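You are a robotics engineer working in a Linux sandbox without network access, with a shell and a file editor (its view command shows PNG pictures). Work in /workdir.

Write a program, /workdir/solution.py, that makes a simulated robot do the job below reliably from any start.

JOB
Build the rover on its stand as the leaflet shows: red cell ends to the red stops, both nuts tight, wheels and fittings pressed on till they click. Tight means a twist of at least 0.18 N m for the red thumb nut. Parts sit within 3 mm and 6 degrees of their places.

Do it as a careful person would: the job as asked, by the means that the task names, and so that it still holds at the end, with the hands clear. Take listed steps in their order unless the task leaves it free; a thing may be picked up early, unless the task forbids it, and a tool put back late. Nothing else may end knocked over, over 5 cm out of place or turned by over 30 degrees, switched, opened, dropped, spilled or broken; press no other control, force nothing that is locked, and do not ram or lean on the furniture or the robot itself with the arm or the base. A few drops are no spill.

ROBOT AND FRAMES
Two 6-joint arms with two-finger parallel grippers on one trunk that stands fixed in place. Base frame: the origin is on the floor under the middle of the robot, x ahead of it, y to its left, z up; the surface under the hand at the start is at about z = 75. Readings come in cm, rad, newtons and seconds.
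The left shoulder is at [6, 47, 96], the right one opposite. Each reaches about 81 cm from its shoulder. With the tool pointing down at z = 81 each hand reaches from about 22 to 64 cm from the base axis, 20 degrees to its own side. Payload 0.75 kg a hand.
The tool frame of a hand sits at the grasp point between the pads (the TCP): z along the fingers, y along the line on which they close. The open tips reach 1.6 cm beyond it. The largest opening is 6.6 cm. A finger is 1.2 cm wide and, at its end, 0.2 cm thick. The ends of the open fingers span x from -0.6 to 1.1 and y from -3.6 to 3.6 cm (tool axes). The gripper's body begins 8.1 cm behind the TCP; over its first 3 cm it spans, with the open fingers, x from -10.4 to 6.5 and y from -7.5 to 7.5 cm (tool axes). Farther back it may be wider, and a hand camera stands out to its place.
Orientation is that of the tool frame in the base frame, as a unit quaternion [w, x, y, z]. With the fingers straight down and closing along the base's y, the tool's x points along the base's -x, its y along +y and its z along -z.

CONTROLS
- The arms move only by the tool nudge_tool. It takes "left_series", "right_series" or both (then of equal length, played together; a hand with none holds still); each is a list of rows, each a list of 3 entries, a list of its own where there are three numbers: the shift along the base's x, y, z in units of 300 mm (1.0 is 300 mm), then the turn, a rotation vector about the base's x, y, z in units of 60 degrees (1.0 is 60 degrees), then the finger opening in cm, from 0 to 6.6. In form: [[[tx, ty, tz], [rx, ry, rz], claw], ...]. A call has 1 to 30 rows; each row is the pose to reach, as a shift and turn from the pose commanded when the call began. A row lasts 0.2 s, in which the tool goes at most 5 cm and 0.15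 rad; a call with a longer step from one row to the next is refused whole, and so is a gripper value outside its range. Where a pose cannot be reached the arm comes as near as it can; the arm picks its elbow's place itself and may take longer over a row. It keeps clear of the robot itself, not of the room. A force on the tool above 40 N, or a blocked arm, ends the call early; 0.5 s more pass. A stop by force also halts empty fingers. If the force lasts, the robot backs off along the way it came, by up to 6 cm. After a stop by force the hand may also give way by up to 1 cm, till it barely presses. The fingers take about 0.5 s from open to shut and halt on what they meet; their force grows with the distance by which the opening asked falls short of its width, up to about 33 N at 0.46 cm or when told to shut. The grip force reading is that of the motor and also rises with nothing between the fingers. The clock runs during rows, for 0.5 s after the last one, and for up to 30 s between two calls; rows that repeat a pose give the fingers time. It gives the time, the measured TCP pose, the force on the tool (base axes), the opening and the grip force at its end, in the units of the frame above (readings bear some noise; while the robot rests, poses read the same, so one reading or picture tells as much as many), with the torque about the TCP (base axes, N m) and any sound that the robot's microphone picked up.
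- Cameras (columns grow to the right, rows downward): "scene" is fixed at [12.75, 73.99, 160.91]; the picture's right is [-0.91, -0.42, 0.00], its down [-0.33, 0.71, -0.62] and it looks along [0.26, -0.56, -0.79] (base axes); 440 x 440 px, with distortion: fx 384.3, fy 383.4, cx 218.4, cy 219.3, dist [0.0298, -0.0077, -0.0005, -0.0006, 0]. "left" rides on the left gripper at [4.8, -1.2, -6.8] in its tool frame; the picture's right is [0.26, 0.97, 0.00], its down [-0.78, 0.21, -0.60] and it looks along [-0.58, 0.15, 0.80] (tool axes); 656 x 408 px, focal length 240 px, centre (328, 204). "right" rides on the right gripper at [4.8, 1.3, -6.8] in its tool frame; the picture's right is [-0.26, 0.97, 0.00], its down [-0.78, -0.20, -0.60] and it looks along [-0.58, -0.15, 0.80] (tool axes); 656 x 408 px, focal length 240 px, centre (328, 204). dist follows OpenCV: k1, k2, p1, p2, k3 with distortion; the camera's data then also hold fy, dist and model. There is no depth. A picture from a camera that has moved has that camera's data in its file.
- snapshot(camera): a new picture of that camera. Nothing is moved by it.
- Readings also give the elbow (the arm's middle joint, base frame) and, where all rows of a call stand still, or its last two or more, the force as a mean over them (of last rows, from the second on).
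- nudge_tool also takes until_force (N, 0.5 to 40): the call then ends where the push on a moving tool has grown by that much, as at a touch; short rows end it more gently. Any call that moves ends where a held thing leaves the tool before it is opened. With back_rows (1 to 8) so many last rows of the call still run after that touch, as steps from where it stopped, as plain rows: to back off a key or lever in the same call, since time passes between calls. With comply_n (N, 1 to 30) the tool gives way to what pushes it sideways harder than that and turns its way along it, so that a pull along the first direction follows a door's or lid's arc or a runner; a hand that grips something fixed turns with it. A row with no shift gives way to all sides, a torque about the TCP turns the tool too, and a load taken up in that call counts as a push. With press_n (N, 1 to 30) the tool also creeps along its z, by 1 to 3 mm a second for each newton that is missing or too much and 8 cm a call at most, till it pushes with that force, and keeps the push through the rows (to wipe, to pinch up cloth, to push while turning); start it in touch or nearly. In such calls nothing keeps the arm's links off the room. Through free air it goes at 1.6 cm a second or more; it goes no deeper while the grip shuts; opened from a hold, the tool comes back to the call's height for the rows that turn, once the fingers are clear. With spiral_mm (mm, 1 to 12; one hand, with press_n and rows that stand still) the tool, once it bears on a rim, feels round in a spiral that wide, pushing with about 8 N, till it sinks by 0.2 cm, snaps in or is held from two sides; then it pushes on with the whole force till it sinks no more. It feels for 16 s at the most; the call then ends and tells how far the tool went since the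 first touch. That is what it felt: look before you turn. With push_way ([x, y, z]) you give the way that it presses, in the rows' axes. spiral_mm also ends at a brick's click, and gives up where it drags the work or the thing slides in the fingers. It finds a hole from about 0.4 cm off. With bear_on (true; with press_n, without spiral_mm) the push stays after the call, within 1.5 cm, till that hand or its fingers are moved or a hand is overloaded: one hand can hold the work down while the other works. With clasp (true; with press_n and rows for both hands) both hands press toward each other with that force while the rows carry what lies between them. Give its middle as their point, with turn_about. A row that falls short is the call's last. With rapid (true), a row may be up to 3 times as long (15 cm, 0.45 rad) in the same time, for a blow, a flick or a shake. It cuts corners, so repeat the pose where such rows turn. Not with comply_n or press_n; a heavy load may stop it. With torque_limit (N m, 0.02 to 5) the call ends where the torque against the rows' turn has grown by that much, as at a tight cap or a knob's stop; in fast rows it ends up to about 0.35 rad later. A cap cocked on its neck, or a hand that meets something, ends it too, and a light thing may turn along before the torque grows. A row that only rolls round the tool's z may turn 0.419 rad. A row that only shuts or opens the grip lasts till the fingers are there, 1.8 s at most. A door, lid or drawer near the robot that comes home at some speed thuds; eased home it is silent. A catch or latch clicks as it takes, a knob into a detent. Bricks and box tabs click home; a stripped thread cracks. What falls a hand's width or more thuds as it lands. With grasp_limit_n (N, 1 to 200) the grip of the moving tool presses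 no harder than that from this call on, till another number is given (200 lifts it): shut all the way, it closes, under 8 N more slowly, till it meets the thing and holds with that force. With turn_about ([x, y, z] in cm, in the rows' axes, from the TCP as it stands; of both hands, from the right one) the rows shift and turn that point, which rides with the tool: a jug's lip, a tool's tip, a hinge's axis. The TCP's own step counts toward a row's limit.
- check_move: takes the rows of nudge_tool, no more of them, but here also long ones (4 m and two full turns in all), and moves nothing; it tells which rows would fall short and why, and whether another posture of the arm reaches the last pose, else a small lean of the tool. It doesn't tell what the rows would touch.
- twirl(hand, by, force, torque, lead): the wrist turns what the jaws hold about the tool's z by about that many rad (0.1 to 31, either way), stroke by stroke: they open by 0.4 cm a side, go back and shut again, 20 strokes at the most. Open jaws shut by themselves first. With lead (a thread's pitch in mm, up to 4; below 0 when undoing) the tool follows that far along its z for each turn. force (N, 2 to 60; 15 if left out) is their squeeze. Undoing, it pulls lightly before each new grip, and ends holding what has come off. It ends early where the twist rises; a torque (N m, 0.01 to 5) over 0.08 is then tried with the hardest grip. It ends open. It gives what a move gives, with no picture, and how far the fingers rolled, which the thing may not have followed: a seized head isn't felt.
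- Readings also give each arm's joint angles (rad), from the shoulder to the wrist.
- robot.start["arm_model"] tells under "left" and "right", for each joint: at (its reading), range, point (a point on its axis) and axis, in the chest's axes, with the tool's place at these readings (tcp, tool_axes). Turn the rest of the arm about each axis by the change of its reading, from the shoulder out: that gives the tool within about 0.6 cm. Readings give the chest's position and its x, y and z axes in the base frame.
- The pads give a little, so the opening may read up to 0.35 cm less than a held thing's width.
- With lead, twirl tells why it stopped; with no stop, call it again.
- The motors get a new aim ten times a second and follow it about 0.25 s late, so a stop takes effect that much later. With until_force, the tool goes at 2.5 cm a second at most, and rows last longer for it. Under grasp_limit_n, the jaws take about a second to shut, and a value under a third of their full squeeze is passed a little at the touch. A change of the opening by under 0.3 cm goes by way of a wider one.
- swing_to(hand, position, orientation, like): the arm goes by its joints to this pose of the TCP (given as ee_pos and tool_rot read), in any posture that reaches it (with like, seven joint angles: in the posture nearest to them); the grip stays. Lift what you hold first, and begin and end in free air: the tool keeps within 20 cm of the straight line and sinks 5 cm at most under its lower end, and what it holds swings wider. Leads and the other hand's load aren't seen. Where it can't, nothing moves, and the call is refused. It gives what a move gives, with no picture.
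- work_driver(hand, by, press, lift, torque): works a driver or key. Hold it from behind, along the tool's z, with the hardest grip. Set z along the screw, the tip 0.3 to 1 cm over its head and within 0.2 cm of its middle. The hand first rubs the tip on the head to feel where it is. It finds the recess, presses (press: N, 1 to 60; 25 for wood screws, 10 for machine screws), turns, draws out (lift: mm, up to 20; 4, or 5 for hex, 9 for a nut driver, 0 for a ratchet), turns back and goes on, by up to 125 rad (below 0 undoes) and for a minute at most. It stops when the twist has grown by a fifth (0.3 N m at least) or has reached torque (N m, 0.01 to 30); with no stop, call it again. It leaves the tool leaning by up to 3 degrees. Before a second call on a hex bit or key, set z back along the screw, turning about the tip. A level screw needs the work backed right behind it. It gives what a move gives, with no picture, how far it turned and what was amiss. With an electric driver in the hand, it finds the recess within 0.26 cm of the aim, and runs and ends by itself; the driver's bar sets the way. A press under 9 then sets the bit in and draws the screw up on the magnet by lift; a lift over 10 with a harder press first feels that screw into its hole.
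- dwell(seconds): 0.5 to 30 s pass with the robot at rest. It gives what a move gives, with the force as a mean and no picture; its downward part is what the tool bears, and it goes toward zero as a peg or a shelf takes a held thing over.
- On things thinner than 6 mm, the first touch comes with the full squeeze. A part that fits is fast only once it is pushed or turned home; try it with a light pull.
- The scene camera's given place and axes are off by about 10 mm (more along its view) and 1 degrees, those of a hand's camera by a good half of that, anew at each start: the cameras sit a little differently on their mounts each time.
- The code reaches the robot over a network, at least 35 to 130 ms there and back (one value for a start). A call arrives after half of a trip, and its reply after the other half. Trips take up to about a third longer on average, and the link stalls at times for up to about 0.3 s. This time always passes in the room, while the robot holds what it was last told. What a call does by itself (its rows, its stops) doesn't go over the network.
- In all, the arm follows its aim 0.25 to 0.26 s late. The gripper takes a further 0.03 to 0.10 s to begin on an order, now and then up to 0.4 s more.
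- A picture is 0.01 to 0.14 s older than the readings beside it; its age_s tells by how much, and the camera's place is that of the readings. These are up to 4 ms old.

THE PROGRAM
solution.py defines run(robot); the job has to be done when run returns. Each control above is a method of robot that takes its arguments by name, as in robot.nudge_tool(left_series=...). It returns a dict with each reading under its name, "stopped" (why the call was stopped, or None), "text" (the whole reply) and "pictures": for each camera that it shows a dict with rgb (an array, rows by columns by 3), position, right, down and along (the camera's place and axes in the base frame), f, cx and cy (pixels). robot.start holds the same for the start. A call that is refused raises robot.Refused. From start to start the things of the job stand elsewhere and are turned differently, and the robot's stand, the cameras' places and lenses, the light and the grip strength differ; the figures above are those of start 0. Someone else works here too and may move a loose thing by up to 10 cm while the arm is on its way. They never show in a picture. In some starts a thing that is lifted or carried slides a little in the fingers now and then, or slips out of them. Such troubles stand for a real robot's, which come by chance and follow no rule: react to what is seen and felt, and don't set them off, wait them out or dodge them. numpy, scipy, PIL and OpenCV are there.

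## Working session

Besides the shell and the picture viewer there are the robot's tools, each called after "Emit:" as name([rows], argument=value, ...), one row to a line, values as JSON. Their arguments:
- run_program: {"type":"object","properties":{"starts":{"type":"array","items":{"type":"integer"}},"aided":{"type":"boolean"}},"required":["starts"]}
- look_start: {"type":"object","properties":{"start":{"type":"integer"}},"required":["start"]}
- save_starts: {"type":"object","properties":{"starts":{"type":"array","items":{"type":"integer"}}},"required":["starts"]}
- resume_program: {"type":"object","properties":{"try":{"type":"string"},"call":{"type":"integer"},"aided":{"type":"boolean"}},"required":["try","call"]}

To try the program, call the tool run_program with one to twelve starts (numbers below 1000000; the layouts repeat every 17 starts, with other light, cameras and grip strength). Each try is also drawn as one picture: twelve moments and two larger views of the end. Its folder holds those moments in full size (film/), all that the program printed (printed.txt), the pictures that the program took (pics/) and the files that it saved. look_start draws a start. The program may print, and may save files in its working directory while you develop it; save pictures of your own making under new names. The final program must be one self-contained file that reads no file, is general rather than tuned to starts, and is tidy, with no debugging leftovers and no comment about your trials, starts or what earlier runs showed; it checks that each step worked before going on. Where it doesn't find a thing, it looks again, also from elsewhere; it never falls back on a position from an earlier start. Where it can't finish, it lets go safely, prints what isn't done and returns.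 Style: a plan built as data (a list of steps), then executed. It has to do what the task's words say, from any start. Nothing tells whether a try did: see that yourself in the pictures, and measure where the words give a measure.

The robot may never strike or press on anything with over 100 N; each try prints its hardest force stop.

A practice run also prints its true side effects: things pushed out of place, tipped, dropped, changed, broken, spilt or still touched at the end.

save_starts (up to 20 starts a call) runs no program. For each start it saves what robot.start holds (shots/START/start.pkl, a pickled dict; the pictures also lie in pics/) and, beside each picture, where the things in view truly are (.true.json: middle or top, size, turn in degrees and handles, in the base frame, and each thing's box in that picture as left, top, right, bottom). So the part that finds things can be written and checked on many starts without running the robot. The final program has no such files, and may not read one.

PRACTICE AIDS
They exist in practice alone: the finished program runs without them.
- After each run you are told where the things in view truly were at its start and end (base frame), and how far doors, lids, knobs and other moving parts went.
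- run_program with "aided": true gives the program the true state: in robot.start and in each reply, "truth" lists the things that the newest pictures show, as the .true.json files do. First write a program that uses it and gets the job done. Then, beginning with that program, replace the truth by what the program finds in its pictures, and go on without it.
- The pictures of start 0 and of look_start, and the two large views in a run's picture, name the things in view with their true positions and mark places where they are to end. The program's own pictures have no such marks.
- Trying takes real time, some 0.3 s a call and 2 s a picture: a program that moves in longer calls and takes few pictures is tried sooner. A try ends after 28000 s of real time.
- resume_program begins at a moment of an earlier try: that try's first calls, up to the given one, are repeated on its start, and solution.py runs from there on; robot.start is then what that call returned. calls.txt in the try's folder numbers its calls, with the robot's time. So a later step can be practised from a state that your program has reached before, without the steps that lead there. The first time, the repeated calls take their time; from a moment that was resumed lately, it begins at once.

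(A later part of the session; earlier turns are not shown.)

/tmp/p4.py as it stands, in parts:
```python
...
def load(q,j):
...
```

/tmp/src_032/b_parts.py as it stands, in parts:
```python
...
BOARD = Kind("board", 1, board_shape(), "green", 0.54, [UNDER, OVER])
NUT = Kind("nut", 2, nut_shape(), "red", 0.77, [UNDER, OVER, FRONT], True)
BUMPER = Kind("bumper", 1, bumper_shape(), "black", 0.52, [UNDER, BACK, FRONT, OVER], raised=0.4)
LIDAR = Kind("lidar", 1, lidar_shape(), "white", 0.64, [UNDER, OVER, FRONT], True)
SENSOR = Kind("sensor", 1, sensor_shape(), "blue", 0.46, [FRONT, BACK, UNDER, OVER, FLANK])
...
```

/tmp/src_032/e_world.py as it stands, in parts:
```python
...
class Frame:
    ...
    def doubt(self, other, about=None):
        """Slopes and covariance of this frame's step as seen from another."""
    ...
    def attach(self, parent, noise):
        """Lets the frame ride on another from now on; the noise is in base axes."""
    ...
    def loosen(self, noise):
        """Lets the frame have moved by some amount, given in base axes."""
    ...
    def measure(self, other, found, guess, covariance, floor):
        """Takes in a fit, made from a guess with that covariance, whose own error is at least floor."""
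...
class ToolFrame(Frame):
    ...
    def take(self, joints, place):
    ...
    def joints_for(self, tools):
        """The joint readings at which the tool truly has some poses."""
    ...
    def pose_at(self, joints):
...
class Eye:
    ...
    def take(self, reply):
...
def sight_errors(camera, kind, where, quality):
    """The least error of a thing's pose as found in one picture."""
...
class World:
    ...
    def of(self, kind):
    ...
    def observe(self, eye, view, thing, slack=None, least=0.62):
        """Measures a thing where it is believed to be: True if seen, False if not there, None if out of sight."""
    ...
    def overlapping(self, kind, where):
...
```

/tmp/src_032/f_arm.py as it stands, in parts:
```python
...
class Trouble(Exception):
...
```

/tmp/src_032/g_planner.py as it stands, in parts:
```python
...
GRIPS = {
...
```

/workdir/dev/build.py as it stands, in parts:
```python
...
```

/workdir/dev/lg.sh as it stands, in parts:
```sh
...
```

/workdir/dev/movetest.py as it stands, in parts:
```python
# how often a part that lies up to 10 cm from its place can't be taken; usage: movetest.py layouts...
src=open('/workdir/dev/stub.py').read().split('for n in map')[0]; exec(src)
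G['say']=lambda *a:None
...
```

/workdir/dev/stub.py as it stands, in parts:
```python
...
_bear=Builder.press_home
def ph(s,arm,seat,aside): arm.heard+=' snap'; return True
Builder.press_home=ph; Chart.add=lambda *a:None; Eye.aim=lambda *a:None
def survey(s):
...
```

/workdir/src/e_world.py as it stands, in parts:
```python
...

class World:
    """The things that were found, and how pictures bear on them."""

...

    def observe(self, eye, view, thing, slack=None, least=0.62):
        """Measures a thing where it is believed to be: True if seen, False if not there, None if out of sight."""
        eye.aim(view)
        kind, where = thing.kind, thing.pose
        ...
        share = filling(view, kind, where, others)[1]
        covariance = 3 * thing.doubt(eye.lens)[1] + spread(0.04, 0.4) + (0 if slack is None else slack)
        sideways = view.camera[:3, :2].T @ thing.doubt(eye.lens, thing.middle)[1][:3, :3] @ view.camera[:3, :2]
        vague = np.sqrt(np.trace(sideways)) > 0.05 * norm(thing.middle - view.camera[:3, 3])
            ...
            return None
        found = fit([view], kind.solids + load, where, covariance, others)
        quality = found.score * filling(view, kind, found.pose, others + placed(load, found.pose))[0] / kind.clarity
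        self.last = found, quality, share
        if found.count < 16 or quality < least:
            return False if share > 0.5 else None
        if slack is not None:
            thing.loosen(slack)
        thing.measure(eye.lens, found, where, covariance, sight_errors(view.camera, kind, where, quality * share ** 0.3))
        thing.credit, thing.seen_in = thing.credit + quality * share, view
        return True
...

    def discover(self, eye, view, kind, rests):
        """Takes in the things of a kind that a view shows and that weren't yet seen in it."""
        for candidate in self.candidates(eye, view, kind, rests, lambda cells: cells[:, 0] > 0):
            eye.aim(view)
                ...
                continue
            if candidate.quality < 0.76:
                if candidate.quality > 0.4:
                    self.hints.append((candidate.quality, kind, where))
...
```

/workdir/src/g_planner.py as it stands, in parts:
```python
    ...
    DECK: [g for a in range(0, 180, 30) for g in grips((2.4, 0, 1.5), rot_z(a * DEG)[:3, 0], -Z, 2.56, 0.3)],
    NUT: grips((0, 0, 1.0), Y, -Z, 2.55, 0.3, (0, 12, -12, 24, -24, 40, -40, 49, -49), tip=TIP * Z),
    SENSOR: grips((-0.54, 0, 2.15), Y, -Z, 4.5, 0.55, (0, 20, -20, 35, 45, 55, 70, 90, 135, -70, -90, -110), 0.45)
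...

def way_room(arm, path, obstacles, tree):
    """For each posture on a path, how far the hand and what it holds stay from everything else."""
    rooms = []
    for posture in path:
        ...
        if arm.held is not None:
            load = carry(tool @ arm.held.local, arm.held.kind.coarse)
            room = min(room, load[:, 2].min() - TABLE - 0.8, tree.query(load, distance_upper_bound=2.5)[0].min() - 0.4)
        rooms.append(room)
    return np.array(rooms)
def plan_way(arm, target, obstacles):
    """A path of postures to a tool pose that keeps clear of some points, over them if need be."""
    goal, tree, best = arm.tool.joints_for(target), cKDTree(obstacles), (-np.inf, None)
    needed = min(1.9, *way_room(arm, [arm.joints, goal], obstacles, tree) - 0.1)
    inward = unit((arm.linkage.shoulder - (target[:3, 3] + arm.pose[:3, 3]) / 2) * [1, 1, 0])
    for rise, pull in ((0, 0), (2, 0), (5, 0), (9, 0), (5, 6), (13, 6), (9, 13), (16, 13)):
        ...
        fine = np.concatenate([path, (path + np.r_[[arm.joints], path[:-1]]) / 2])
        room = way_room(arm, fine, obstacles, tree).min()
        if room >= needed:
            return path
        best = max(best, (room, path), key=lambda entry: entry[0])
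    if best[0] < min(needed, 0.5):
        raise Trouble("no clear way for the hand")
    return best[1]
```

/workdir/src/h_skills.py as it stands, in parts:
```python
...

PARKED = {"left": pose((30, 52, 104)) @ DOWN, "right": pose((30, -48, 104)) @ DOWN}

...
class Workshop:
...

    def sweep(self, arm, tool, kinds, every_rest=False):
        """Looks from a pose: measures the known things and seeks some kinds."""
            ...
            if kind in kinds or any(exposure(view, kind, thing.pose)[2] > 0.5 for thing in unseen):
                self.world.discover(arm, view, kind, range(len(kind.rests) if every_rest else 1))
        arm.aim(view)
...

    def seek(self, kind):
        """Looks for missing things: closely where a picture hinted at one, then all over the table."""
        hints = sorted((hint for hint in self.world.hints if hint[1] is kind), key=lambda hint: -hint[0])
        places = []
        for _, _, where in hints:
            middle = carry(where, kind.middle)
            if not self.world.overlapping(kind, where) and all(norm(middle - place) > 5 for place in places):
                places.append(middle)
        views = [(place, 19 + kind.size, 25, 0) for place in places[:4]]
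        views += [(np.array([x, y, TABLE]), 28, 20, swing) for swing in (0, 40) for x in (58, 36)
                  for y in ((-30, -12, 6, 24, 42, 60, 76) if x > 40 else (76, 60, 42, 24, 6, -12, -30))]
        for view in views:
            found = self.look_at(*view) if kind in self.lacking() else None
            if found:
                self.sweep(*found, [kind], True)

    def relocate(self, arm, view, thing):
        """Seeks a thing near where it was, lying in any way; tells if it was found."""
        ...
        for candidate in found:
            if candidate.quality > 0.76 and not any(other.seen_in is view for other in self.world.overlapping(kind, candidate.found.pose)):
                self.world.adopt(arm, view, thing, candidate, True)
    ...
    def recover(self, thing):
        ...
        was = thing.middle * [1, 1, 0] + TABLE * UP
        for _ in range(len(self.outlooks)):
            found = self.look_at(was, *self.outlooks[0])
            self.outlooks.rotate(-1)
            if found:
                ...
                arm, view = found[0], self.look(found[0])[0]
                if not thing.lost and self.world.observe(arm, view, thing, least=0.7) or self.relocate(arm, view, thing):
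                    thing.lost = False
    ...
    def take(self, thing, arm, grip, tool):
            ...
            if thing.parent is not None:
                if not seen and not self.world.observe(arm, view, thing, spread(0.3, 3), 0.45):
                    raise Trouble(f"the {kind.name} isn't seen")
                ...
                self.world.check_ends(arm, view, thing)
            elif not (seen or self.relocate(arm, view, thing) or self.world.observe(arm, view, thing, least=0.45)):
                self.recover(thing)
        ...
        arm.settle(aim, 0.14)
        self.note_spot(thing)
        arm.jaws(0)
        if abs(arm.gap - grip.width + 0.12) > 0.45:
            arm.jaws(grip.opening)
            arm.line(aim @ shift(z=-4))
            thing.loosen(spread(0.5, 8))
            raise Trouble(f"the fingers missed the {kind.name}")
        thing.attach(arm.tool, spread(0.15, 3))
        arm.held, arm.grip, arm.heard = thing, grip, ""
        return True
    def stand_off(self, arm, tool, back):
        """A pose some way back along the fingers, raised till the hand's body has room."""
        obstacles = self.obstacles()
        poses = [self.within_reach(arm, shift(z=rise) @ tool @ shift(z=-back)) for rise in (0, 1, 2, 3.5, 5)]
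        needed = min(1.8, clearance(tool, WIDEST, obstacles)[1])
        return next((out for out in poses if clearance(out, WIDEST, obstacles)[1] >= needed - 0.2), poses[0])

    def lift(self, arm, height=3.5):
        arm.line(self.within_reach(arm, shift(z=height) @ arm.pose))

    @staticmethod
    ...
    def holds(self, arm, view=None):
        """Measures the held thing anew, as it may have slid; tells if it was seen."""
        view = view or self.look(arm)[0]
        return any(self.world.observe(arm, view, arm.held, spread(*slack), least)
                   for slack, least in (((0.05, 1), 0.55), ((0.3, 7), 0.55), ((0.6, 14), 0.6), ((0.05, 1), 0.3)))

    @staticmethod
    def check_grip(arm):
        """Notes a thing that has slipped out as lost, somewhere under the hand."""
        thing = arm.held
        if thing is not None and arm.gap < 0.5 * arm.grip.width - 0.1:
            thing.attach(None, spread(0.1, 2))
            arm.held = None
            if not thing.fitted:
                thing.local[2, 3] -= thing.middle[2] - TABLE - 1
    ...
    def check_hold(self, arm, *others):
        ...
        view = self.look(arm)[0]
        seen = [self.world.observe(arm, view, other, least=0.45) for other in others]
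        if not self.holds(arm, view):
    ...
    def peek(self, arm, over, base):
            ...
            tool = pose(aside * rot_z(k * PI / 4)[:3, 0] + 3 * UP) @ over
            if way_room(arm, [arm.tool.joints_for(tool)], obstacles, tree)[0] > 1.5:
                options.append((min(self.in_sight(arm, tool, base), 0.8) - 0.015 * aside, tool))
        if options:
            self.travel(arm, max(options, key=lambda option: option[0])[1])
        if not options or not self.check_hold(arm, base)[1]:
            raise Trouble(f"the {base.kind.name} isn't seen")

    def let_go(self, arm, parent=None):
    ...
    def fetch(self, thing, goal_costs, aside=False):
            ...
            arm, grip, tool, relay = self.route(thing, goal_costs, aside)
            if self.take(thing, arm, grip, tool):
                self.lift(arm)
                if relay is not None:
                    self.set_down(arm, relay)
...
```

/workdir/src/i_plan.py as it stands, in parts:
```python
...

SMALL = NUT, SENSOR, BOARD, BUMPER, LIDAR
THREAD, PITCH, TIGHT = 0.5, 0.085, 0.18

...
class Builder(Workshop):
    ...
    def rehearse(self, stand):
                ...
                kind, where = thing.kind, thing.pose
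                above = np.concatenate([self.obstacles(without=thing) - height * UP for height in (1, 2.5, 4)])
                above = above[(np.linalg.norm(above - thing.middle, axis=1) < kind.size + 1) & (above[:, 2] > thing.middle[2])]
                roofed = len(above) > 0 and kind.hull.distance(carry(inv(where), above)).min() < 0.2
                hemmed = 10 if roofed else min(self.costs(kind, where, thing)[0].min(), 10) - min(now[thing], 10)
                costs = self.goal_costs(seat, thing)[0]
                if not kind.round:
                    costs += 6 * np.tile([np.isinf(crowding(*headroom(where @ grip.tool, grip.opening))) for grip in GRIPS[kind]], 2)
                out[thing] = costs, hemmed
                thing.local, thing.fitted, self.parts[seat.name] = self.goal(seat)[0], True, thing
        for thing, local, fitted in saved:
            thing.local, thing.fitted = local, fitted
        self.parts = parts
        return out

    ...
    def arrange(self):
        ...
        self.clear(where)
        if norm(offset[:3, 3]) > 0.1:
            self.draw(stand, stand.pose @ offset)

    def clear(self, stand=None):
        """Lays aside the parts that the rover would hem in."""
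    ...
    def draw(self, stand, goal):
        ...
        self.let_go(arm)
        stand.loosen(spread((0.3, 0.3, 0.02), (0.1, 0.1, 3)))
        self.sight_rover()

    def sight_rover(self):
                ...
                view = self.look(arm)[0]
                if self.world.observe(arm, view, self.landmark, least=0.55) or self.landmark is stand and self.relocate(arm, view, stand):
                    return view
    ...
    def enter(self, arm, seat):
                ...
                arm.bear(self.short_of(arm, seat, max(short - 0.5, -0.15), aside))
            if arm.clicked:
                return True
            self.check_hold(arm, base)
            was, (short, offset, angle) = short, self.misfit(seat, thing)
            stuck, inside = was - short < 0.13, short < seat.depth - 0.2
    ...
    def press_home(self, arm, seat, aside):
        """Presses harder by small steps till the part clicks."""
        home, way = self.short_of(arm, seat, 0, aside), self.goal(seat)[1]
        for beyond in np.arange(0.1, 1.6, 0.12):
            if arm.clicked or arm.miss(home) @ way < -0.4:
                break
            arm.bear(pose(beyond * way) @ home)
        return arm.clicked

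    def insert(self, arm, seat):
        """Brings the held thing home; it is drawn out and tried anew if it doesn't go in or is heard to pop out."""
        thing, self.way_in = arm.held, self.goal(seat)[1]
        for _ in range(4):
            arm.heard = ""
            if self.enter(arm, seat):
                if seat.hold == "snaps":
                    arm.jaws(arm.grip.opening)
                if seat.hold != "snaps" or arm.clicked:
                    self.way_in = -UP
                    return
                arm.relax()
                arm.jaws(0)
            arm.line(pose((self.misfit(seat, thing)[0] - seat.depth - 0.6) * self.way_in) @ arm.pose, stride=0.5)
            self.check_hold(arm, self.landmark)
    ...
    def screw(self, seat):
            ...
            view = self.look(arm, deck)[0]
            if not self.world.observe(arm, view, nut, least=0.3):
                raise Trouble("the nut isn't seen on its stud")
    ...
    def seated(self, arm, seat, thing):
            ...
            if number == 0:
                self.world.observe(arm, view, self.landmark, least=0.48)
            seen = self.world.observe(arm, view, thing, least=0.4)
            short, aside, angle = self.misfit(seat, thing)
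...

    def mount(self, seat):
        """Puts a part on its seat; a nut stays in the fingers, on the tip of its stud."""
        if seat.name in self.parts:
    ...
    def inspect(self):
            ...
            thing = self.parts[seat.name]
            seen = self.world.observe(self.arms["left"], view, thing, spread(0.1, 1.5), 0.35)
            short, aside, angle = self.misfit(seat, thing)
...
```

```bash
cd /workdir && cp -r src /tmp/src_pre033 && python - <<'E'
exec(open('dev/sub.py').read())
# ---- observing with several slacks
sub('e_world',
'''    def observe(self, eye, view, thing, slack=None, least=0.62):
        """Measures a thing where it is believed to be: True if seen, False if not there, None if out of sight."""
''','''    def observe(self, eye, view, thing, least=0.62, slacks=((0, 0),)):
        """Measures a thing where it is believed to be, give or take the first slack (cm, degrees) that fits well.

        Tells True if it is seen, False if it isn't there, and None if it is out of sight."""
''',
'''        covariance = 3 * thing.doubt(eye.lens)[1] + spread(0.04, 0.4) + (0 if slack is None else slack)
''','',
'''        found = fit([view], kind.solids + load, where, covariance, others)
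        quality = found.score * filling(view, kind, found.pose, others + placed(load, found.pose))[0] / kind.clarity
        self.last = found, quality, share
        if found.count < 16 or quality < least:
            return False if share > 0.5 else None
        if slack is not None:
            thing.loosen(slack)
        thing.measure(eye.lens, found, where, covariance, sight_errors(view.camera, kind, where, quality * share ** 0.3))
''','''        fits = []
        for slack in (spread(*amounts) for amounts in slacks):
            covariance = 3 * thing.doubt(eye.lens)[1] + spread(0.04, 0.4) + slack
            found = fit([view], kind.solids + load, where, covariance, others)
            quality = found.score * filling(view, kind, found.pose, others + placed(load, found.pose))[0] / kind.clarity
            fits.append((quality * (found.count >= 16) * 0.8 ** len(fits), quality, found, covariance, slack))
            if quality > max(least, 0.55) and found.count >= 16:
                break
        _, quality, found, covariance, slack = max(fits, key=lambda entry: entry[0])
        self.last = found, quality, share
        if found.count < 16 or quality < least:
            return False if share > 0.5 else None
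        thing.loosen(slack)
        thing.measure(eye.lens, found, where, covariance, sight_errors(view.camera, kind, where, quality * share ** 0.3))
''',
'''    def discover(self, eye, view, kind, rests):
        """Takes in the things of a kind that a view shows and that weren't yet seen in it."""
''','''    def discover(self, eye, view, kind, rests, least):
        """Takes in the things of a kind that a view shows and that weren't yet seen in it; least is the bar for missing ones."""
''',
'''            if candidate.quality < 0.76:
''','''            if candidate.quality < (least if len(self.of(kind)) < kind.count else SURE):
''',
'''class World:
''','''SURE, LIKELY = 0.76, 0.5


class World:
''')
sub('h_skills',
'''    def sweep(self, arm, tool, kinds, every_rest=False):''','''    def sweep(self, arm, tool, kinds, every_rest=False, least=SURE):''',
'''range(len(kind.rests) if every_rest else 1))''','''range(len(kind.rests) if every_rest else 1), least)''',
'''    def seek(self, kind):
        """Looks for missing things: closely where a picture hinted at one, then all over the table."""
        hints = sorted((hint for hint in self.world.hints if hint[1] is kind), key=lambda hint: -hint[0])
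        places = []
        for _, _, where in hints:
            middle = carry(where, kind.middle)
            if not self.world.overlapping(kind, where) and all(norm(middle - place) > 5 for place in places):
                places.append(middle)
        views = [(place, 19 + kind.size, 25, 0) for place in places[:4]]
        views += [(np.array([x, y, TABLE]), 28, 20, swing) for swing in (0, 40) for x in (58, 36)
                  for y in ((-30, -12, 6, 24, 42, 60, 76) if x > 40 else (76, 60, 42, 24, 6, -12, -30))]
        for view in views:
            found = self.look_at(*view) if kind in self.lacking() else None
            if found:
                self.sweep(*found, [kind], True)
''','''    def hinted(self, kind):
        """Close views of the free places where the pictures hinted most at some kind of thing."""
        hints = [(quality, carry(where, kind.middle)) for quality, other, where in self.world.hints
                 if other is kind and not self.world.overlapping(kind, where)]
        places = []
        for _, middle in sorted(hints, key=lambda hint: -sum(quality ** 2 for quality, near in hints if norm(near - hint[1]) < 2)):
            if all(norm(middle - place) > 5 for place in places):
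                places.append(middle)
        return [(place, 19 + kind.size, 25, 0) for place in places[:4]]

    def seek(self, kind):
        """Looks for missing things: where they were hinted at, then all over the table, then for the likeliest."""
        table = [(np.array([x, y, TABLE]), 28, 20, swing) for swing in (0, 40) for x in (58, 36)
                 for y in ((-30, -12, 6, 24, 42, 60, 76) if x > 40 else (76, 60, 42, 24, 6, -12, -30))]
        for views, least in ((None, SURE), (table, SURE), (None, LIKELY)):
            for view in views or self.hinted(kind):
                found = self.look_at(*view) if kind in self.lacking() else None
                if found:
                    self.sweep(*found, [kind], True, least)
''',
'''    def relocate(self, arm, view, thing):''','''    def relocate(self, arm, view, thing, least=SURE):''',
'''            if candidate.quality > 0.76 and not''','''            if candidate.quality > least and not''',
'''        for _ in range(len(self.outlooks)):
            found = self.look_at(was, *self.outlooks[0])
''','''        for least in [SURE] * len(self.outlooks) + [LIKELY] * 2:
            found = self.look_at(was, *self.outlooks[0])
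''',
'''self.world.observe(arm, view, thing, least=0.7) or self.relocate(arm, view, thing):''',
'''self.world.observe(arm, view, thing, least - 0.06) or self.relocate(arm, view, thing, least):''',
'''self.world.observe(arm, view, thing, spread(0.3, 3), 0.45):''','''self.world.observe(arm, view, thing, 0.3, [(0, 0), (0.3, 3)]):''',
'''self.world.observe(arm, view, thing, least=0.45)):''','''self.world.observe(arm, view, thing, 0.3)):''',
'''            thing.loosen(spread(0.5, 8))
''','''            thing.loosen(spread(0.5, 8))
            thing.lost = thing.parent is None and not thing.fitted
''',
'''        view = view or self.look(arm)[0]
        return any(self.world.observe(arm, view, arm.held, spread(*slack), least)
                   for slack, least in (((0.05, 1), 0.55), ((0.3, 7), 0.55), ((0.6, 14), 0.6), ((0.05, 1), 0.3)))
''','''        return self.world.observe(arm, view or self.look(arm)[0], arm.held, 0.2, [(0.05, 1), (0.3, 7), (0.6, 14)])
''',
'''self.world.observe(arm, view, other, least=0.45)''','''self.world.observe(arm, view, other, 0.45)''',
'''        if options:
            self.travel(arm, max(options, key=lambda option: option[0])[1])
        if not options or not self.check_hold(arm, base)[1]:
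            raise Trouble(f"the {base.kind.name} isn't seen")
''','''        seen = None
        for _, tool in sorted(options, key=lambda option: -option[0])[:3]:
            self.travel(arm, tool)
            seen = self.check_hold(arm, base)[1]
            if seen:
                return
        if seen is False or np.trace(base.doubt(arm.tool)[1][:2, :2]) > 0.4 ** 2:
            raise Trouble(f"the {base.kind.name} isn't seen")
''',
'''    def lift(self, arm, height=3.5):
        arm.line(self.within_reach(arm, shift(z=height) @ arm.pose))
''','''    def roofed(self, thing, where):
        """Whether some of the rover hangs over a thing at some pose."""
        rover = [carry(other.pose, other.kind.coarse) for other in self.world.things if other.fitted and other is not thing]
        above = np.concatenate([np.zeros((1, 3))] + [points - height * UP for points in rover for height in (1, 2.5, 4)])
        above = above[above[:, 2] > carry(where, thing.kind.middle)[2]]
        return thing.kind.hull.distance(carry(inv(where), above)).min(initial=9) < 0.5

    def lift(self, arm, from_table):
        """Raises the held thing, after drawing it out from under the rover if need be."""
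        thing, obstacles = arm.held, self.obstacles()
        if from_table and thing.kind in SMALL and self.roofed(thing, thing.pose):
            steps = [pose(length * rot_z(k * PI / 4)[:3, 0] + 0.3 * UP) for length in (1.5, 3, 4.5) for k in range(8)]
            steps = [step for step in steps if not self.roofed(thing, step @ thing.pose)]
            rooms = [way_room(arm, arm.tool.joints_for(between(arm.pose, step @ arm.pose, 1, 1)), obstacles, 0).min() for step in steps]
            if steps:
                arm.line(self.within_reach(arm, steps[np.minimum(rooms, 0.3).argmax()] @ arm.pose), stride=0.7)
        arm.line(self.within_reach(arm, shift(z=3.5) @ arm.pose))
''',
'''            if self.take(thing, arm, grip, tool):
                self.lift(arm)
''','''            from_table = thing.parent is None
            if self.take(thing, arm, grip, tool):
                self.lift(arm, from_table)
''',
'''        obstacles = self.obstacles()
        tree, options = cKDTree(obstacles), []
''','''        obstacles, options = self.obstacles(), []
''',
'''obstacles, tree)[0] > 1.5''','''obstacles)[0] > 1.5''',
'''PARKED = {''','''SMALL = NUT, SENSOR, BOARD, BUMPER, LIDAR
PARKED = {''')
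sub('g_planner',
'''(0, 12, -12, 24, -24, 40, -40, 49, -49)''','''(0, 6, -6, 12, -12, 24, -24, 40, -40, 49, -49)''',
'''def way_room(arm, path, obstacles, tree):
    """For each posture on a path, how far the hand and what it holds stay from everything else."""
''','''def way_room(arm, path, obstacles, height=0.8):
    """For each posture on a path, how far the hand and what it holds stay from some points and from a height over the table."""
''',
'''            load = carry(tool @ arm.held.local, arm.held.kind.coarse)
            room = min(room, load[:, 2].min() - TABLE - 0.8, tree.query(load, distance_upper_bound=2.5)[0].min() - 0.4)
''','''            kind, where = arm.held.kind, tool @ arm.held.local
            near = obstacles[np.linalg.norm(obstacles - carry(where, kind.middle), axis=1) < kind.size + 2.5]
            room = min(room, kind.hull.distance(carry(inv(where), near)).min(initial=2.5) - 0.2,
                       carry(where, kind.hull.corners)[:, 2].min() - TABLE - height if height else 2)
''',
'''    goal, tree, best = arm.tool.joints_for(target), cKDTree(obstacles), (-np.inf, None)
    needed = min(1.9, *way_room(arm, [arm.joints, goal], obstacles, tree) - 0.1)
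''','''    goal, best = arm.tool.joints_for(target), (-np.inf, None)
    ends, end_rooms = np.array([arm.pose[:2, 3], target[:2, 3]]), way_room(arm, [arm.joints, goal], obstacles) - 0.1
''',
'''        room = way_room(arm, fine, obstacles, tree).min()
        if room >= needed:
            return path
        best = max(best, (room, path), key=lambda entry: entry[0])
    if best[0] < min(needed, 0.5):
''','''        away = np.linalg.norm(np.array([arm.tool.pose_at(posture)[:2, 3] for posture in fine])[:, None] - ends, axis=2)
        rooms = way_room(arm, fine, obstacles)
        margin = (rooms - np.minimum((end_rooms + 0.25 * away).min(1), 1.9)).min()
        if margin >= 0:
            return path
        if rooms.min() >= min(*end_rooms, 0.5):
            best = max(best, (margin, path), key=lambda entry: entry[0])
    if best[1] is None:
''')
sub('i_plan',
'''SMALL = NUT, SENSOR, BOARD, BUMPER, LIDAR
''','',
'''                above = np.concatenate([self.obstacles(without=thing) - height * UP for height in (1, 2.5, 4)])
                above = above[(np.linalg.norm(above - thing.middle, axis=1) < kind.size + 1) & (above[:, 2] > thing.middle[2])]
                roofed = len(above) > 0 and kind.hull.distance(carry(inv(where), above)).min() < 0.2
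                hemmed = 10 if roofed else min(''','''                hemmed = 10 if self.roofed(thing, where) else min(''',
'''        if norm(offset[:3, 3]) > 0.1:
            self.draw(stand, stand.pose @ offset)
''','''        if norm(offset[:3, 3]) > 0.1:
            self.draw(stand, stand.pose @ offset)
        self.sight_rover()
''',
'''        stand.loosen(spread((0.3, 0.3, 0.02), (0.1, 0.1, 3)))
        self.sight_rover()
''','''        stand.loosen(spread((0.3, 0.3, 0.02), (0.1, 0.1, 3)))
''',
'''self.landmark, least=0.55)''','''self.landmark, 0.55)''',
'''            if arm.clicked:
                return True
            self.check_hold(arm, base)
''','''            if arm.clicked and seat.hold == "snaps":
                return self.press_home(arm, seat, aside)
            self.check_hold(arm, base)
''',
'''        """Presses harder by small steps till the part clicks."""
        home, way = self.short_of(arm, seat, 0, aside), self.goal(seat)[1]
        for beyond in np.arange(0.1, 1.6, 0.12):
            if arm.clicked or arm.miss(home) @ way < -0.4:
                break
            arm.bear(pose(beyond * way) @ home)
        return arm.clicked
''','''        """Presses harder by small steps till the part clicks and lets go under a light push; anew if it pops out at that."""
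        home, way = self.short_of(arm, seat, 0, aside), self.goal(seat)[1]
        for _ in range(4):
            for beyond in np.arange(0.1, 1.6, 0.12):
                if arm.clicked or arm.miss(home) @ way < -0.4:
                    break
                arm.bear(pose(beyond * way) @ home)
            if not arm.clicked:
                break
            arm.bear(pose(0.4 * way) @ arm.pose)
            pressed = arm.pose
            arm.jaws(arm.grip.opening)
            if arm.clicked:
                break
            arm.line(pressed)
            arm.jaws(0)
        return arm.clicked
''',
'''it is drawn out and tried anew if it doesn't go in or is heard to pop out."""
        thing, self.way_in = arm.held, self.goal(seat)[1]
        for _ in range(4):
            arm.heard = ""
            if self.enter(arm, seat):
                if seat.hold == "snaps":
                    arm.jaws(arm.grip.opening)
                if seat.hold != "snaps" or arm.clicked:
                    self.way_in = -UP
                    return
                arm.relax()
                arm.jaws(0)
''','''it is drawn out and tried anew if it doesn't go in."""
        thing, self.way_in, arm.heard = arm.held, self.goal(seat)[1], ""
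        for _ in range(4):
            if self.enter(arm, seat):
                self.way_in = -UP
                return
''',
'''self.world.observe(arm, view, nut, least=0.3)''','''self.world.observe(arm, view, nut, 0.25)''',
'''self.landmark, least=0.48)''','''self.landmark, 0.48)''',
'''self.world.observe(arm, view, thing, least=0.4)''','''self.world.observe(arm, view, thing, 0.3)''',
'''thing, spread(0.1, 1.5), 0.35)''','''thing, 0.3, [(0.1, 1.5)])''')
E
grep -n "observe(" src/*.py dev/*.py | cut -c1-170; grep -n "def spread" -A6 src/a_geometry.py; grep -n "def between" -A8 src/a_geometry.py;  grep -n "def distance" -A4 src/a_geometry.py; grep -n cKDTree src/*.py | cut -c1-120
```

```text
src/e_world.py:286:    def observe(self, eye, view, thing, least=0.62, slacks=((0, 0),)):
src/h_skills.py:52:        return view, *[self.world.observe(arm, view, thing) for thing in first]
src/h_skills.py:70:            unseen = [thing for thing in self.world.of(kind) if not self.world.observe(arm, view, thing)]
src/h_skills.py:139:                self.world.observe(arm, view, other)
src/h_skills.py:157:                if not thing.lost and self.world.observe(arm, view, thing, least - 0.06) or self.relocate(arm, view, thing, least):
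src/h_skills.py:245:                if not seen and not self.world.observe(arm, view, thing, 0.3, [(0, 0), (0.3, 3)]):
src/h_skills.py:249:            elif not (seen or self.relocate(arm, view, thing) or self.world.observe(arm, view, thing, 0.3)):
src/h_skills.py:328:        return self.world.observe(arm, view or self.look(arm)[0], arm.held, 0.2, [(0.05, 1), (0.3, 7), (0.6, 14)])
src/h_skills.py:346:        seen = [self.world.observe(arm, view, other, 0.45) for other in others]
src/i_plan.py:179:                if self.world.observe(arm, view, self.landmark, 0.55) or self.landmark is stand and self.relocate(arm, view, stand):
src/i_plan.py:337:            if not self.world.observe(arm, view, nut, 0.25):
src/i_plan.py:351:                self.world.observe(arm, view, self.landmark, 0.48)
src/i_plan.py:352:            seen = self.world.observe(arm, view, thing, 0.3)
src/i_plan.py:417:            seen = self.world.observe(self.arms["left"], view, thing, 0.3, [(0.1, 1.5)])
dev/hooks.py:25:def observe(self, eye, view, thing, *a, **k):
dev/survey_test.py:14:            ok=W.observe(e,v,t)
93:def between(a, b, stride, twist):
94-    """Poses on the straight way from a to b, with b but without a."""
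95-    step = step_between(a, b)
96-    count = int(max(norm(step[:3]) / stride, norm(step[3:]) / twist)) + 1
97-    return np.array([moved(a, step * (k + 1) / count) for k in range(count)])
98-
99-
100-def turn_onto(a, b):
101-    """The smallest rotation that takes direction a to direction b."""
166:    def distance(self, points):
167-        """A lower bound of the distance to points; negative inside."""
168-        return (points @ self.planes[:, :3].T + self.planes[:, 3]).max(-1)
169-
170-    def outlines(self, eye, cut=False):
src/a_geometry.py:11:from scipy.spatial import ConvexHull, cKDTree
src/i_plan.py:124:            if free[chart.cell(swept)].all() and cKDTree(swept).query(np.concatenate(big))[0].min() > 
```

```bash
cd /workdir && python - <<'E'
exec(open('dev/sub.py').read())
sub('g_planner','''- TABLE - height if height else 2)''','''- TABLE - height)''')
sub('h_skills','''        self.note_spot(thing)
        arm.jaws(0)
''','''        self.note_spot(thing)
        arm.heard = ""
        arm.jaws(0)
''','''arm.held, arm.grip, arm.heard = thing, grip, ""''','''arm.held, arm.grip = thing, grip''')
sub('i_plan','''        thing, self.way_in, arm.heard = arm.held, self.goal(seat)[1], ""
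        for _ in range(4):
            if self.enter(arm, seat):
''','''        thing, self.way_in = arm.held, self.goal(seat)[1]
        for _ in range(4):
            if self.press_home(arm, seat, 0) if arm.clicked else self.enter(arm, seat):
''',
'''            if arm.clicked and seat.hold == "snaps":
''','''            if arm.clicked:
''',
'''        costs = self.goal_costs(seat, thing)[0]
        offers = np.tile([grip is OFFER for grip in GRIPS[seat.kind]], 2)
        onward = np.repeat(costs.reshape(2, -1).min(1)[::-1] + 1, len(GRIPS[seat.kind]))
        arm = self.holder(thing) or self.fetch(thing, np.where(offers, onward, costs))
        if arm.grip is OFFER:
            arm = self.hand_over(arm, np.where(offers, np.inf, costs))
        self.approach(arm, seat)
        self.insert(arm, seat)
''','''        arm = self.bring(seat, thing)
        self.insert(arm, seat)
''',
'''    def mount(self, seat):
''','''    def bring(self, seat, thing):
        """Gets a thing into the hand that will fit it, before its seat; one that has popped out is gripped where it lies."""
        offers = np.tile([grip is OFFER for grip in GRIPS[seat.kind]], 2)
        costs = np.where(offers, np.inf, self.goal_costs(seat, thing)[0])
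        if seat.hold == "snaps" and thing.parent is self.parts[seat.base]:
            arm, grip, tool, _ = self.route(thing, costs)
            if not self.take(thing, arm, grip, tool):
                raise Trouble(f"the {seat.name} has shifted")
            return arm
        onward = np.repeat(costs.reshape(2, -1).min(1)[::-1] + 1, len(GRIPS[seat.kind]))
        arm = self.holder(thing) or self.fetch(thing, np.where(offers, onward, costs))
        if arm.grip is OFFER:
            arm = self.hand_over(arm, costs)
        self.approach(arm, seat)
        return arm

    def mount(self, seat):
''')
sub('dev/stub.py','''def ph(s,arm,seat,aside): arm.heard+=' snap'; return True
Builder.press_home=ph;''','''def ph(s,arm,seat,aside): arm.heard+=' snap'; return _bear(s,arm,seat,aside)
Builder.press_home=ph;''')
E
python dev/build.py dev/t1.py; (python dev/stub.py 34 > /tmp/s34.out 2>&1 &) ; timeout 500 python dev/stub.py 54; cat /tmp/s34.out; cat dev/sim.py | head -120
```

```text
BUILT
54 sim 1152s pics 219 cpu 76s
# stand-in with drawn pictures and simple holding; usage: sim.py start [event=call ...]
import sys,os,pickle,numpy as np,time
N=int(sys.argv[1]); os.makedirs(f'/tmp/sim{N}',exist_ok=True); os.chdir(f'/tmp/sim{N}')
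G={'__name__':'sol'}; exec(compile(open('/workdir/solution.py').read(),'solution.py','exec'),G); globals().update({k:v for k,v in G.items() if k[:2]!='__'})
COL=dict(orange=(205,90,35),red=(200,35,30),blue=(35,95,190),teal=(25,125,112),green=(25,105,50),yellow=(205,160,30),wood=(190,140,80),black=(15,15,17),slate=(50,50,58),white=(215,212,200),metal=(190,190,195),steel=(100,105,115),faint=(120,115,90),open=(0,0,0),paper=(215,205,185))
class Robot:
    class Refused(Exception): pass
    def __init__(s,n):
        s.start=pickle.load(open(f'/workdir/shots/{n}/start.pkl','rb')); s.r={k:v for k,v in s.start.items()}; s.r['text']=''; s.r['stopped']=None; s.pics=0; s.n=0
        s.T={k:Linkage(k).tool(np.delete(s.r[k+'_joint angles'],2)) for k in ('left','right')}; s.rng=np.random.default_rng(n)
        s.off={k:s.rng.normal(size=6)*1.3*DEG for k in s.T}; s.held={k:None for k in s.T}; s.mount={}; s.nom={}
        for k in s.T:
            p=s.start['pictures'][k]; s.nom[k]=inv(s.T[k])@camera_of(p); s.mount[k]=moved(inv(s.T[k])@pose(p['position'],Rotation.from_matrix(np.array([p['right'],p['down'],p['along']]).T).as_matrix()),s.rng.normal(size=6)*[.2,.2,.3,.005,.005,.005])
        kinds={k.name:k for k in G.values() if isinstance(k,Kind)}; s.things=[]
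        for k in kinds.values():
            for name,where,credit in sorted([t for t in pickle.load(open(f'/workdir/dev/sv/sv{n}.pkl','rb'))[0] if t[0]==k.name],key=lambda t:-t[2])[:k.count]: s.things.append([k,s.lay(k,where)])
        s.events={int(a.split('=')[1]):a.split('=')[0] for a in sys.argv[2:]}; s.due=None
    def lay(s,k,where,floor=None):
        rest=max(k.rests,key=lambda r:r[2,:3]@where[2,:3]); m=carry(where,k.middle)
        out=pose(m,turn_onto(where[:3,:3]@rest[2,:3],UP)@where[:3,:3]); out[2,3]=TABLE+(k.raised if floor is None else floor)+carry(rest,k.middle)[2]
        return out@pose(-k.middle)
    def true(s,side): L=Linkage(side); return L.tool(L.joints(s.T[side])+s.off[side])
    def nudge_tool(s,**kw):
        s.n+=1; s.r['stopped']=None; s.due=s.events.get(s.n,s.due)
        for side in s.T:
            rows=kw.get(side+'_series')
            if not rows: continue
            assert len(rows)<=30; last=s.T[side]
            for p,w,c in rows:
                T=moved(s.T[side],np.r_[np.array(p)*30,np.array(w)*PI/3]); d=step_between(last,T); assert norm(d[:3])<=5 and (norm(d[3:])<=.15 or norm(d[:3])<1e-6 and norm(d[3:])<.419),d; last=T
            q=Linkage(side).joints(T)
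            if norm(Linkage(side).tool(q)[:3,3]-T[:3,3])>.05: print('  out of reach',s.n)
            far=norm((T-s.T[side])[:3,3])>8
            s.T[side]=T; s.r[side+'_joint angles']=list(np.insert(q,2,0)); s.r[side+'_ee_pos']=list(T[:3,3]); tool=s.true(side); h=s.held[side]
            if h: h[0][1]=tool@h[1]
            if h and s.due=='drop' and far:
                k=h[0][0]; h[0][1]=s.lay(k,pose((36,30+s.rng.uniform(-3,3),75))@rot_z(s.rng.uniform(0,6))@k.rests[s.rng.integers(len(k.rests))],0); s.held[side]=h=None; s.due=None; s.r['stopped']='the thing left the fingers'; print('  dropped',k.name)
            if h and s.due=='slide' and far: h[1]=pose(TIP)@rot_y(.15)@shift(z=.2)@pose(-TIP)@h[1]; h[0][1]=tool@h[1]; s.due=None; print('  slid',h[0][0].name)
            if not h and s.due=='move' and far:
                t=min(s.things,key=lambda t:norm(carry(t[1],t[0].middle)-T[:3,3])); t[1]=s.lay(t[0],pose((36,28,0))@rot_z(1)@pose(-t[1][:3,3]*[1,1,0])@t[1]); s.due=None; print('  moved',t[0].name)
            if h and c>h[2]+.1: s.held[side]=h=None
            if not h and c<s.r[side+'_finger_gap']-.1:
                for t in s.things:
                    P=carry(inv(tool)@t[1],t[0].points); P=P[(np.abs(P[:,0]-.28)<.6)&(P[:,2]<1.6)&(P[:,2]>.3)&(np.abs(P[:,1])<s.r[side+'_finger_gap']/2+.05)]
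                    if len(P)>1 and np.ptp(P[:,1])>c and (not h or len(P)>h[3]): h=[t,inv(tool)@t[1],np.ptp(P[:,1]),len(P)]
                s.held[side]=h
            s.r[side+'_finger_gap']=h[2]-.05 if h else c
            s.r['time_s']+=len(rows)*.2+.6
        return dict(s.r)
    def snapshot(s,camera):
        s.pics+=1; tool=s.true(camera); L=Lens(tool@s.mount[camera],240.2,(328,204),(408,656)); eye=L.camera[:3,3]; gap=s.r[camera+'_finger_gap']
        rays=L.rays(np.stack(np.meshgrid(np.arange(656),np.arange(408)),-1)); depth=np.full((408,656),1e9); im=np.zeros((408,656,3),np.float32)+(135,138,128)
        for so in [x for k,w in s.things for x in placed(k.solids,w)]+placed(fingers(gap)+knuckles(gap),tool):
            z=(so.corners-eye)@L.camera[:3,2]
            if z.max()<.5: continue
            px=L.project(so.corners); lo=np.clip(px.min(0),0,(656,408)).astype(int); hi=np.clip(px.max(0)+2,0,(656,408)).astype(int); sl=np.s_[lo[1]:hi[1],lo[0]:hi[0]]
            if (hi<=lo).any(): continue
            d,i,nrm=cast([so],eye,rays[sl].reshape(-1,3)); d=d.reshape(depth[sl].shape); m=d<depth[sl]; depth[sl][m]=d[m]
            im[sl][m]=np.outer(.72+.28*nrm[m.ravel()]@unit([-.4,.5,1]),COL[so.material])
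        im=cv2.GaussianBlur(im,(0,0),.8)+s.rng.normal(size=im.shape)*1.5
        C=s.T[camera]@s.nom[camera]; return dict(text='taken',stopped=None,pictures={camera:dict(rgb=im.clip(0,255).astype(np.uint8),f=240.2,cx=328,cy=204,position=C[:3,3],right=C[:3,0],down=C[:3,1],along=C[:3,2])})
    def __getattr__(s,k): return lambda **kw: dict(s.r)
Arm.PLAY=Arm.PLAY_PER_CM=np.zeros(6); Arm.SAG=np.zeros(6); Arm.STIFFNESS=np.ones(6)*1e9
R=Robot(N); t=time.time(); G['run'](R); print(N,'sim %.0fs pics %d cpu %.0fs'%(R.r['time_s'],R.pics,time.time()-t))
```

```bash
cd /workdir && sleep 20; cat /tmp/s34.out; dev/lg.sh stub54 150 | head -40; cp -r src /tmp/src_033
```

```text
[0 0s] burden 5.5 [48.26 15.28] -180
[0 0s] burden 5.0 [48.26 15.28] 0
[3 5s] route chassis [47.77 51.71 77.44] left grip 6 lean 0 relay None
[30 35s] route motor [43.51 -5.58 76.72] left grip 4 lean 25 relay None
[57 61s] route motor [49.06 -5.51 76.5 ] left grip 5 lean 30 relay None
[83 83s] route motor [ 43.66 -14.79  76.62] left grip 8 lean 42 relay None
[111 114s] route motor [ 48.95 -14.74  76.69] right grip 1 lean 10 relay [43.51 -7.42 76.69]
[127 140s] route motor [43.52 -4.06 76.49] left grip 2 lean 23 relay None
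[155 174s] route cell [ 43.72 -23.84  76.31] right grip 1 lean 5 relay [43.51 -8.07 76.35]
[171 200s] route cell [43.52 -4.82 76.15] left grip 2 lean 17 relay None
[198 229s] route cell [ 49.23 -23.88  76.16] right grip 0 lean 18 relay [43.52 -1.57 76.35]
[213 250s] route cell [43.52 -4.82 76.15] left grip 5 lean 17 relay None
[240 279s] route bumper [33.36 51.52 76.72] left grip 5 lean 12 relay None
[264 306s] route deck [51.29 31.53 77.75] left grip 31 lean 0 relay None
[290 335s] route nut [29.67 27.15 75.82] left grip 0 lean 2 relay None
[401 547s] route nut [31.32  3.69 75.79] left grip 0 lean 2 relay None
[512 753s] route sensor [38.64  0.41 76.36] left grip 31 lean 3 relay [30.93 81.86 75.94]
[527 775s] route sensor [31.73 80.48 75.68] left grip 25 lean 48 relay None
[553 810s] SEATED sensor False off seat [ 0.   0.  -0.4] [ 0. -0.  0.]
[553 810s] route board [33.43 19.9  76.09] left grip 37 lean 0 relay None
[578 838s] SEATED board False off seat [ 0.  -0.  -0.5] [-0.  0.  0.]
[578 838s] route antenna [ 35.9  -25.95  79.86] right grip 22 lean 55 relay None
[589 856s] route antenna [36.01  0.02 94.35] left grip 10 lean 42 relay None
[614 884s] route lidar [ 71.6  -25.26  77.06] right grip 6 lean 30 relay [29.  10.  75.2]
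[629 909s] route lidar [29.  10.  76.9] left grip 0 lean 0 relay None
[656 949s] SEATED scanner False off seat [ 0.01 -0.   -0.35] [-0. -0. -0.]
[656 949s] route wheel [55.89 -4.03 78.48] right grip 2 lean 29 relay [43.51 -7.13 78.38]
[672 975s] route wheel [43.51 -5.42 78.18] left grip 7 lean 23 relay None
[700 1008s] SEATED front left wheel False off seat [ 0.   -0.   -0.35] [ 0. -0. -0.]
[700 1008s] route wheel [ 55.94 -10.73  78.53] right grip 10 lean 22 relay None
[731 1046s] SEATED front right wheel False off seat [-0.    0.   -0.36] [-0. -0. -0.]
[731 1046s] route wheel [ 55.97 -17.42  78.53] right grip 1 lean 14 relay [43.51 -7.13 78.38]
[747 1071s] route wheel [43.51 -5.42 78.18] left grip 11 lean 24 relay None
[775 1106s] SEATED rear left wheel False off seat [ 0.   -0.   -0.36] [0. 0. 0.]
[775 1106s] route wheel [ 55.99 -24.1   78.61] right grip 6 lean 16 relay None
[806 1146s] SEATED rear right wheel False off seat [ 0.    0.   -0.35] [-0. -0.  0.]
[810 1152s] END real 76s
```

```bash
cd /workdir && cat /tmp/s34.out; ps aux | grep stub | head -3; tail -3 /tmp/stub34/log.txt | cut -c1-200; python - <<'E'
exec(open('dev/sub.py').read())
sub('i_plan','''            if arm.clicked:
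                break
            arm.line(pressed)
''','''            if arm.clicked:
                arm.held.local = inv(arm.pose) @ pressed @ arm.held.local
                break
            arm.line(pressed)
''')
sub('h_skills','''        thing = arm.held
        arm.jaws(arm.grip.opening)
        thing.attach(parent, spread(0.1, 2))
        arm.held = None
''','''        arm.held.attach(parent, spread(0.1, 2))
        arm.held = None
        arm.jaws(arm.grip.opening)
''')
E
```

```text
agent     9849  0.0  0.0   4320  2644 ?        S    04:39   0:00 grep stub
[554 812s]   settled [-0.  0. -0.] [ 0. -0.  0.] F [0.3 0.1 0.8]
[555 814s]   settled [-0.  0. -0.] [ 0. -0.  0.] F [0.3 0.1 0.8]
[556 814s]   jaws left (0,) gap 4.4
```

```bash
cd /workdir && sleep 45; cat /tmp/s34.out; dev/lg.sh stub34 150 | grep -v SEATED | head -50; python dev/build.py dev/t1.py; timeout 300 python dev/stub.py 38; rm -rf /tmp/src_033; cp -r src /tmp/src_033
```

```text
BUILT
34 sim 1148s pics 224 cpu 127s
[0 0s] burden 22.7 [53.58 13.73] 18
[0 0s] burden 16.4 [53.58 13.73] -162
[0 0s] burden 2.1 [50.3  16.03] -2
[0 0s] burden 6.1 [50.3  16.03] 178
[0 0s] burden 2.1 [49.59 14.08] -2
[0 0s] burden 5.2 [49.59 14.08] 178
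[0 0s] burden 3.0 [51.88 17.36] -2
[0 0s] burden 6.4 [51.88 17.36] 178
[0 0s] route board [39.5  14.09 76.04] left grip 0 lean 1 relay [29.  82.  75.2]
[15 25s] route stand [53.57 13.73 76.79] left grip 5 lean 8 relay None
[37 47s] drawn [ 0. -0. -0. -0. -0.  0.] [-3.28  2.3   0.  ] -20
[39 52s] route chassis [47.26 56.72 77.01] left grip 6 lean 1 relay None
[66 82s] route motor [43.03 -0.41 76.67] left grip 1 lean 12 relay None
[94 113s] route motor [48.36 -0.4  76.77] left grip 4 lean 22 relay None
[120 134s] route motor [43.09 -9.6  76.64] left grip 5 lean 27 relay None
[148 165s] route motor [48.42 -9.56 76.8 ] left grip 9 lean 38 relay None
[175 191s] route cell [ 43.09 -18.58  76.41] right grip 5 lean 14 relay [43.04 -2.9  76.35]
[191 218s] route cell [43.03  0.35 76.15] left grip 0 lean 18 relay None
[218 247s] route cell [ 48.51 -18.59  76.35] right grip 1 lean 9 relay [43.04 -2.9  76.35]
[234 273s] route cell [43.03  0.35 76.15] left grip 0 lean 18 relay None
[262 306s] route bumper [33.04 56.14 76.36] left grip 5 lean 13 relay None
[286 334s] route deck [49.77 40.01 77.55] left grip 11 lean 1 relay None
[313 364s] route nut [28.89 31.52 75.59] left grip 2 lean 5 relay None
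[424 577s] route nut [30.68 19.85 75.67] left grip 0 lean 1 relay None
[535 784s] route sensor [30.28 11.45 75.61] left grip 36 lean 0 relay [45.   72.15 75.94]
[549 806s] route sensor [45.   70.55 75.68] left grip 25 lean 48 relay None
[575 840s] route board [29.07 82.02 76.09] left grip 0 lean 0 relay None
[600 868s] route antenna [ 35.3  -20.67  79.9 ] right grip 22 lean 54 relay None
[611 886s] route antenna [35.98  0.01 94.36] left grip 10 lean 42 relay None
[636 915s] route lidar [38.56 23.51 76.88] left grip 6 lean 31 relay None
[662 950s] route wheel [55.33  1.06 78.55] left grip 1 lean 38 relay None
[690 983s] route wheel [55.34 -5.65 78.58] right grip 2 lean 28 relay [43.02  2.65 78.38]
[705 1004s] route wheel [43.02  0.95 78.18] left grip 30 lean 18 relay None
[736 1042s] route wheel [ 55.37 -12.31  78.63] right grip 1 lean 19 relay [43.03 -1.96 78.38]
[752 1068s] route wheel [43.03 -0.25 78.18] left grip 11 lean 22 relay None
[780 1102s] route wheel [ 55.4  -18.98  78.58] right grip 10 lean 22 relay None
[815 1148s] END real 127s
BUILT
38 sim 1090s pics 213 cpu 57s
```

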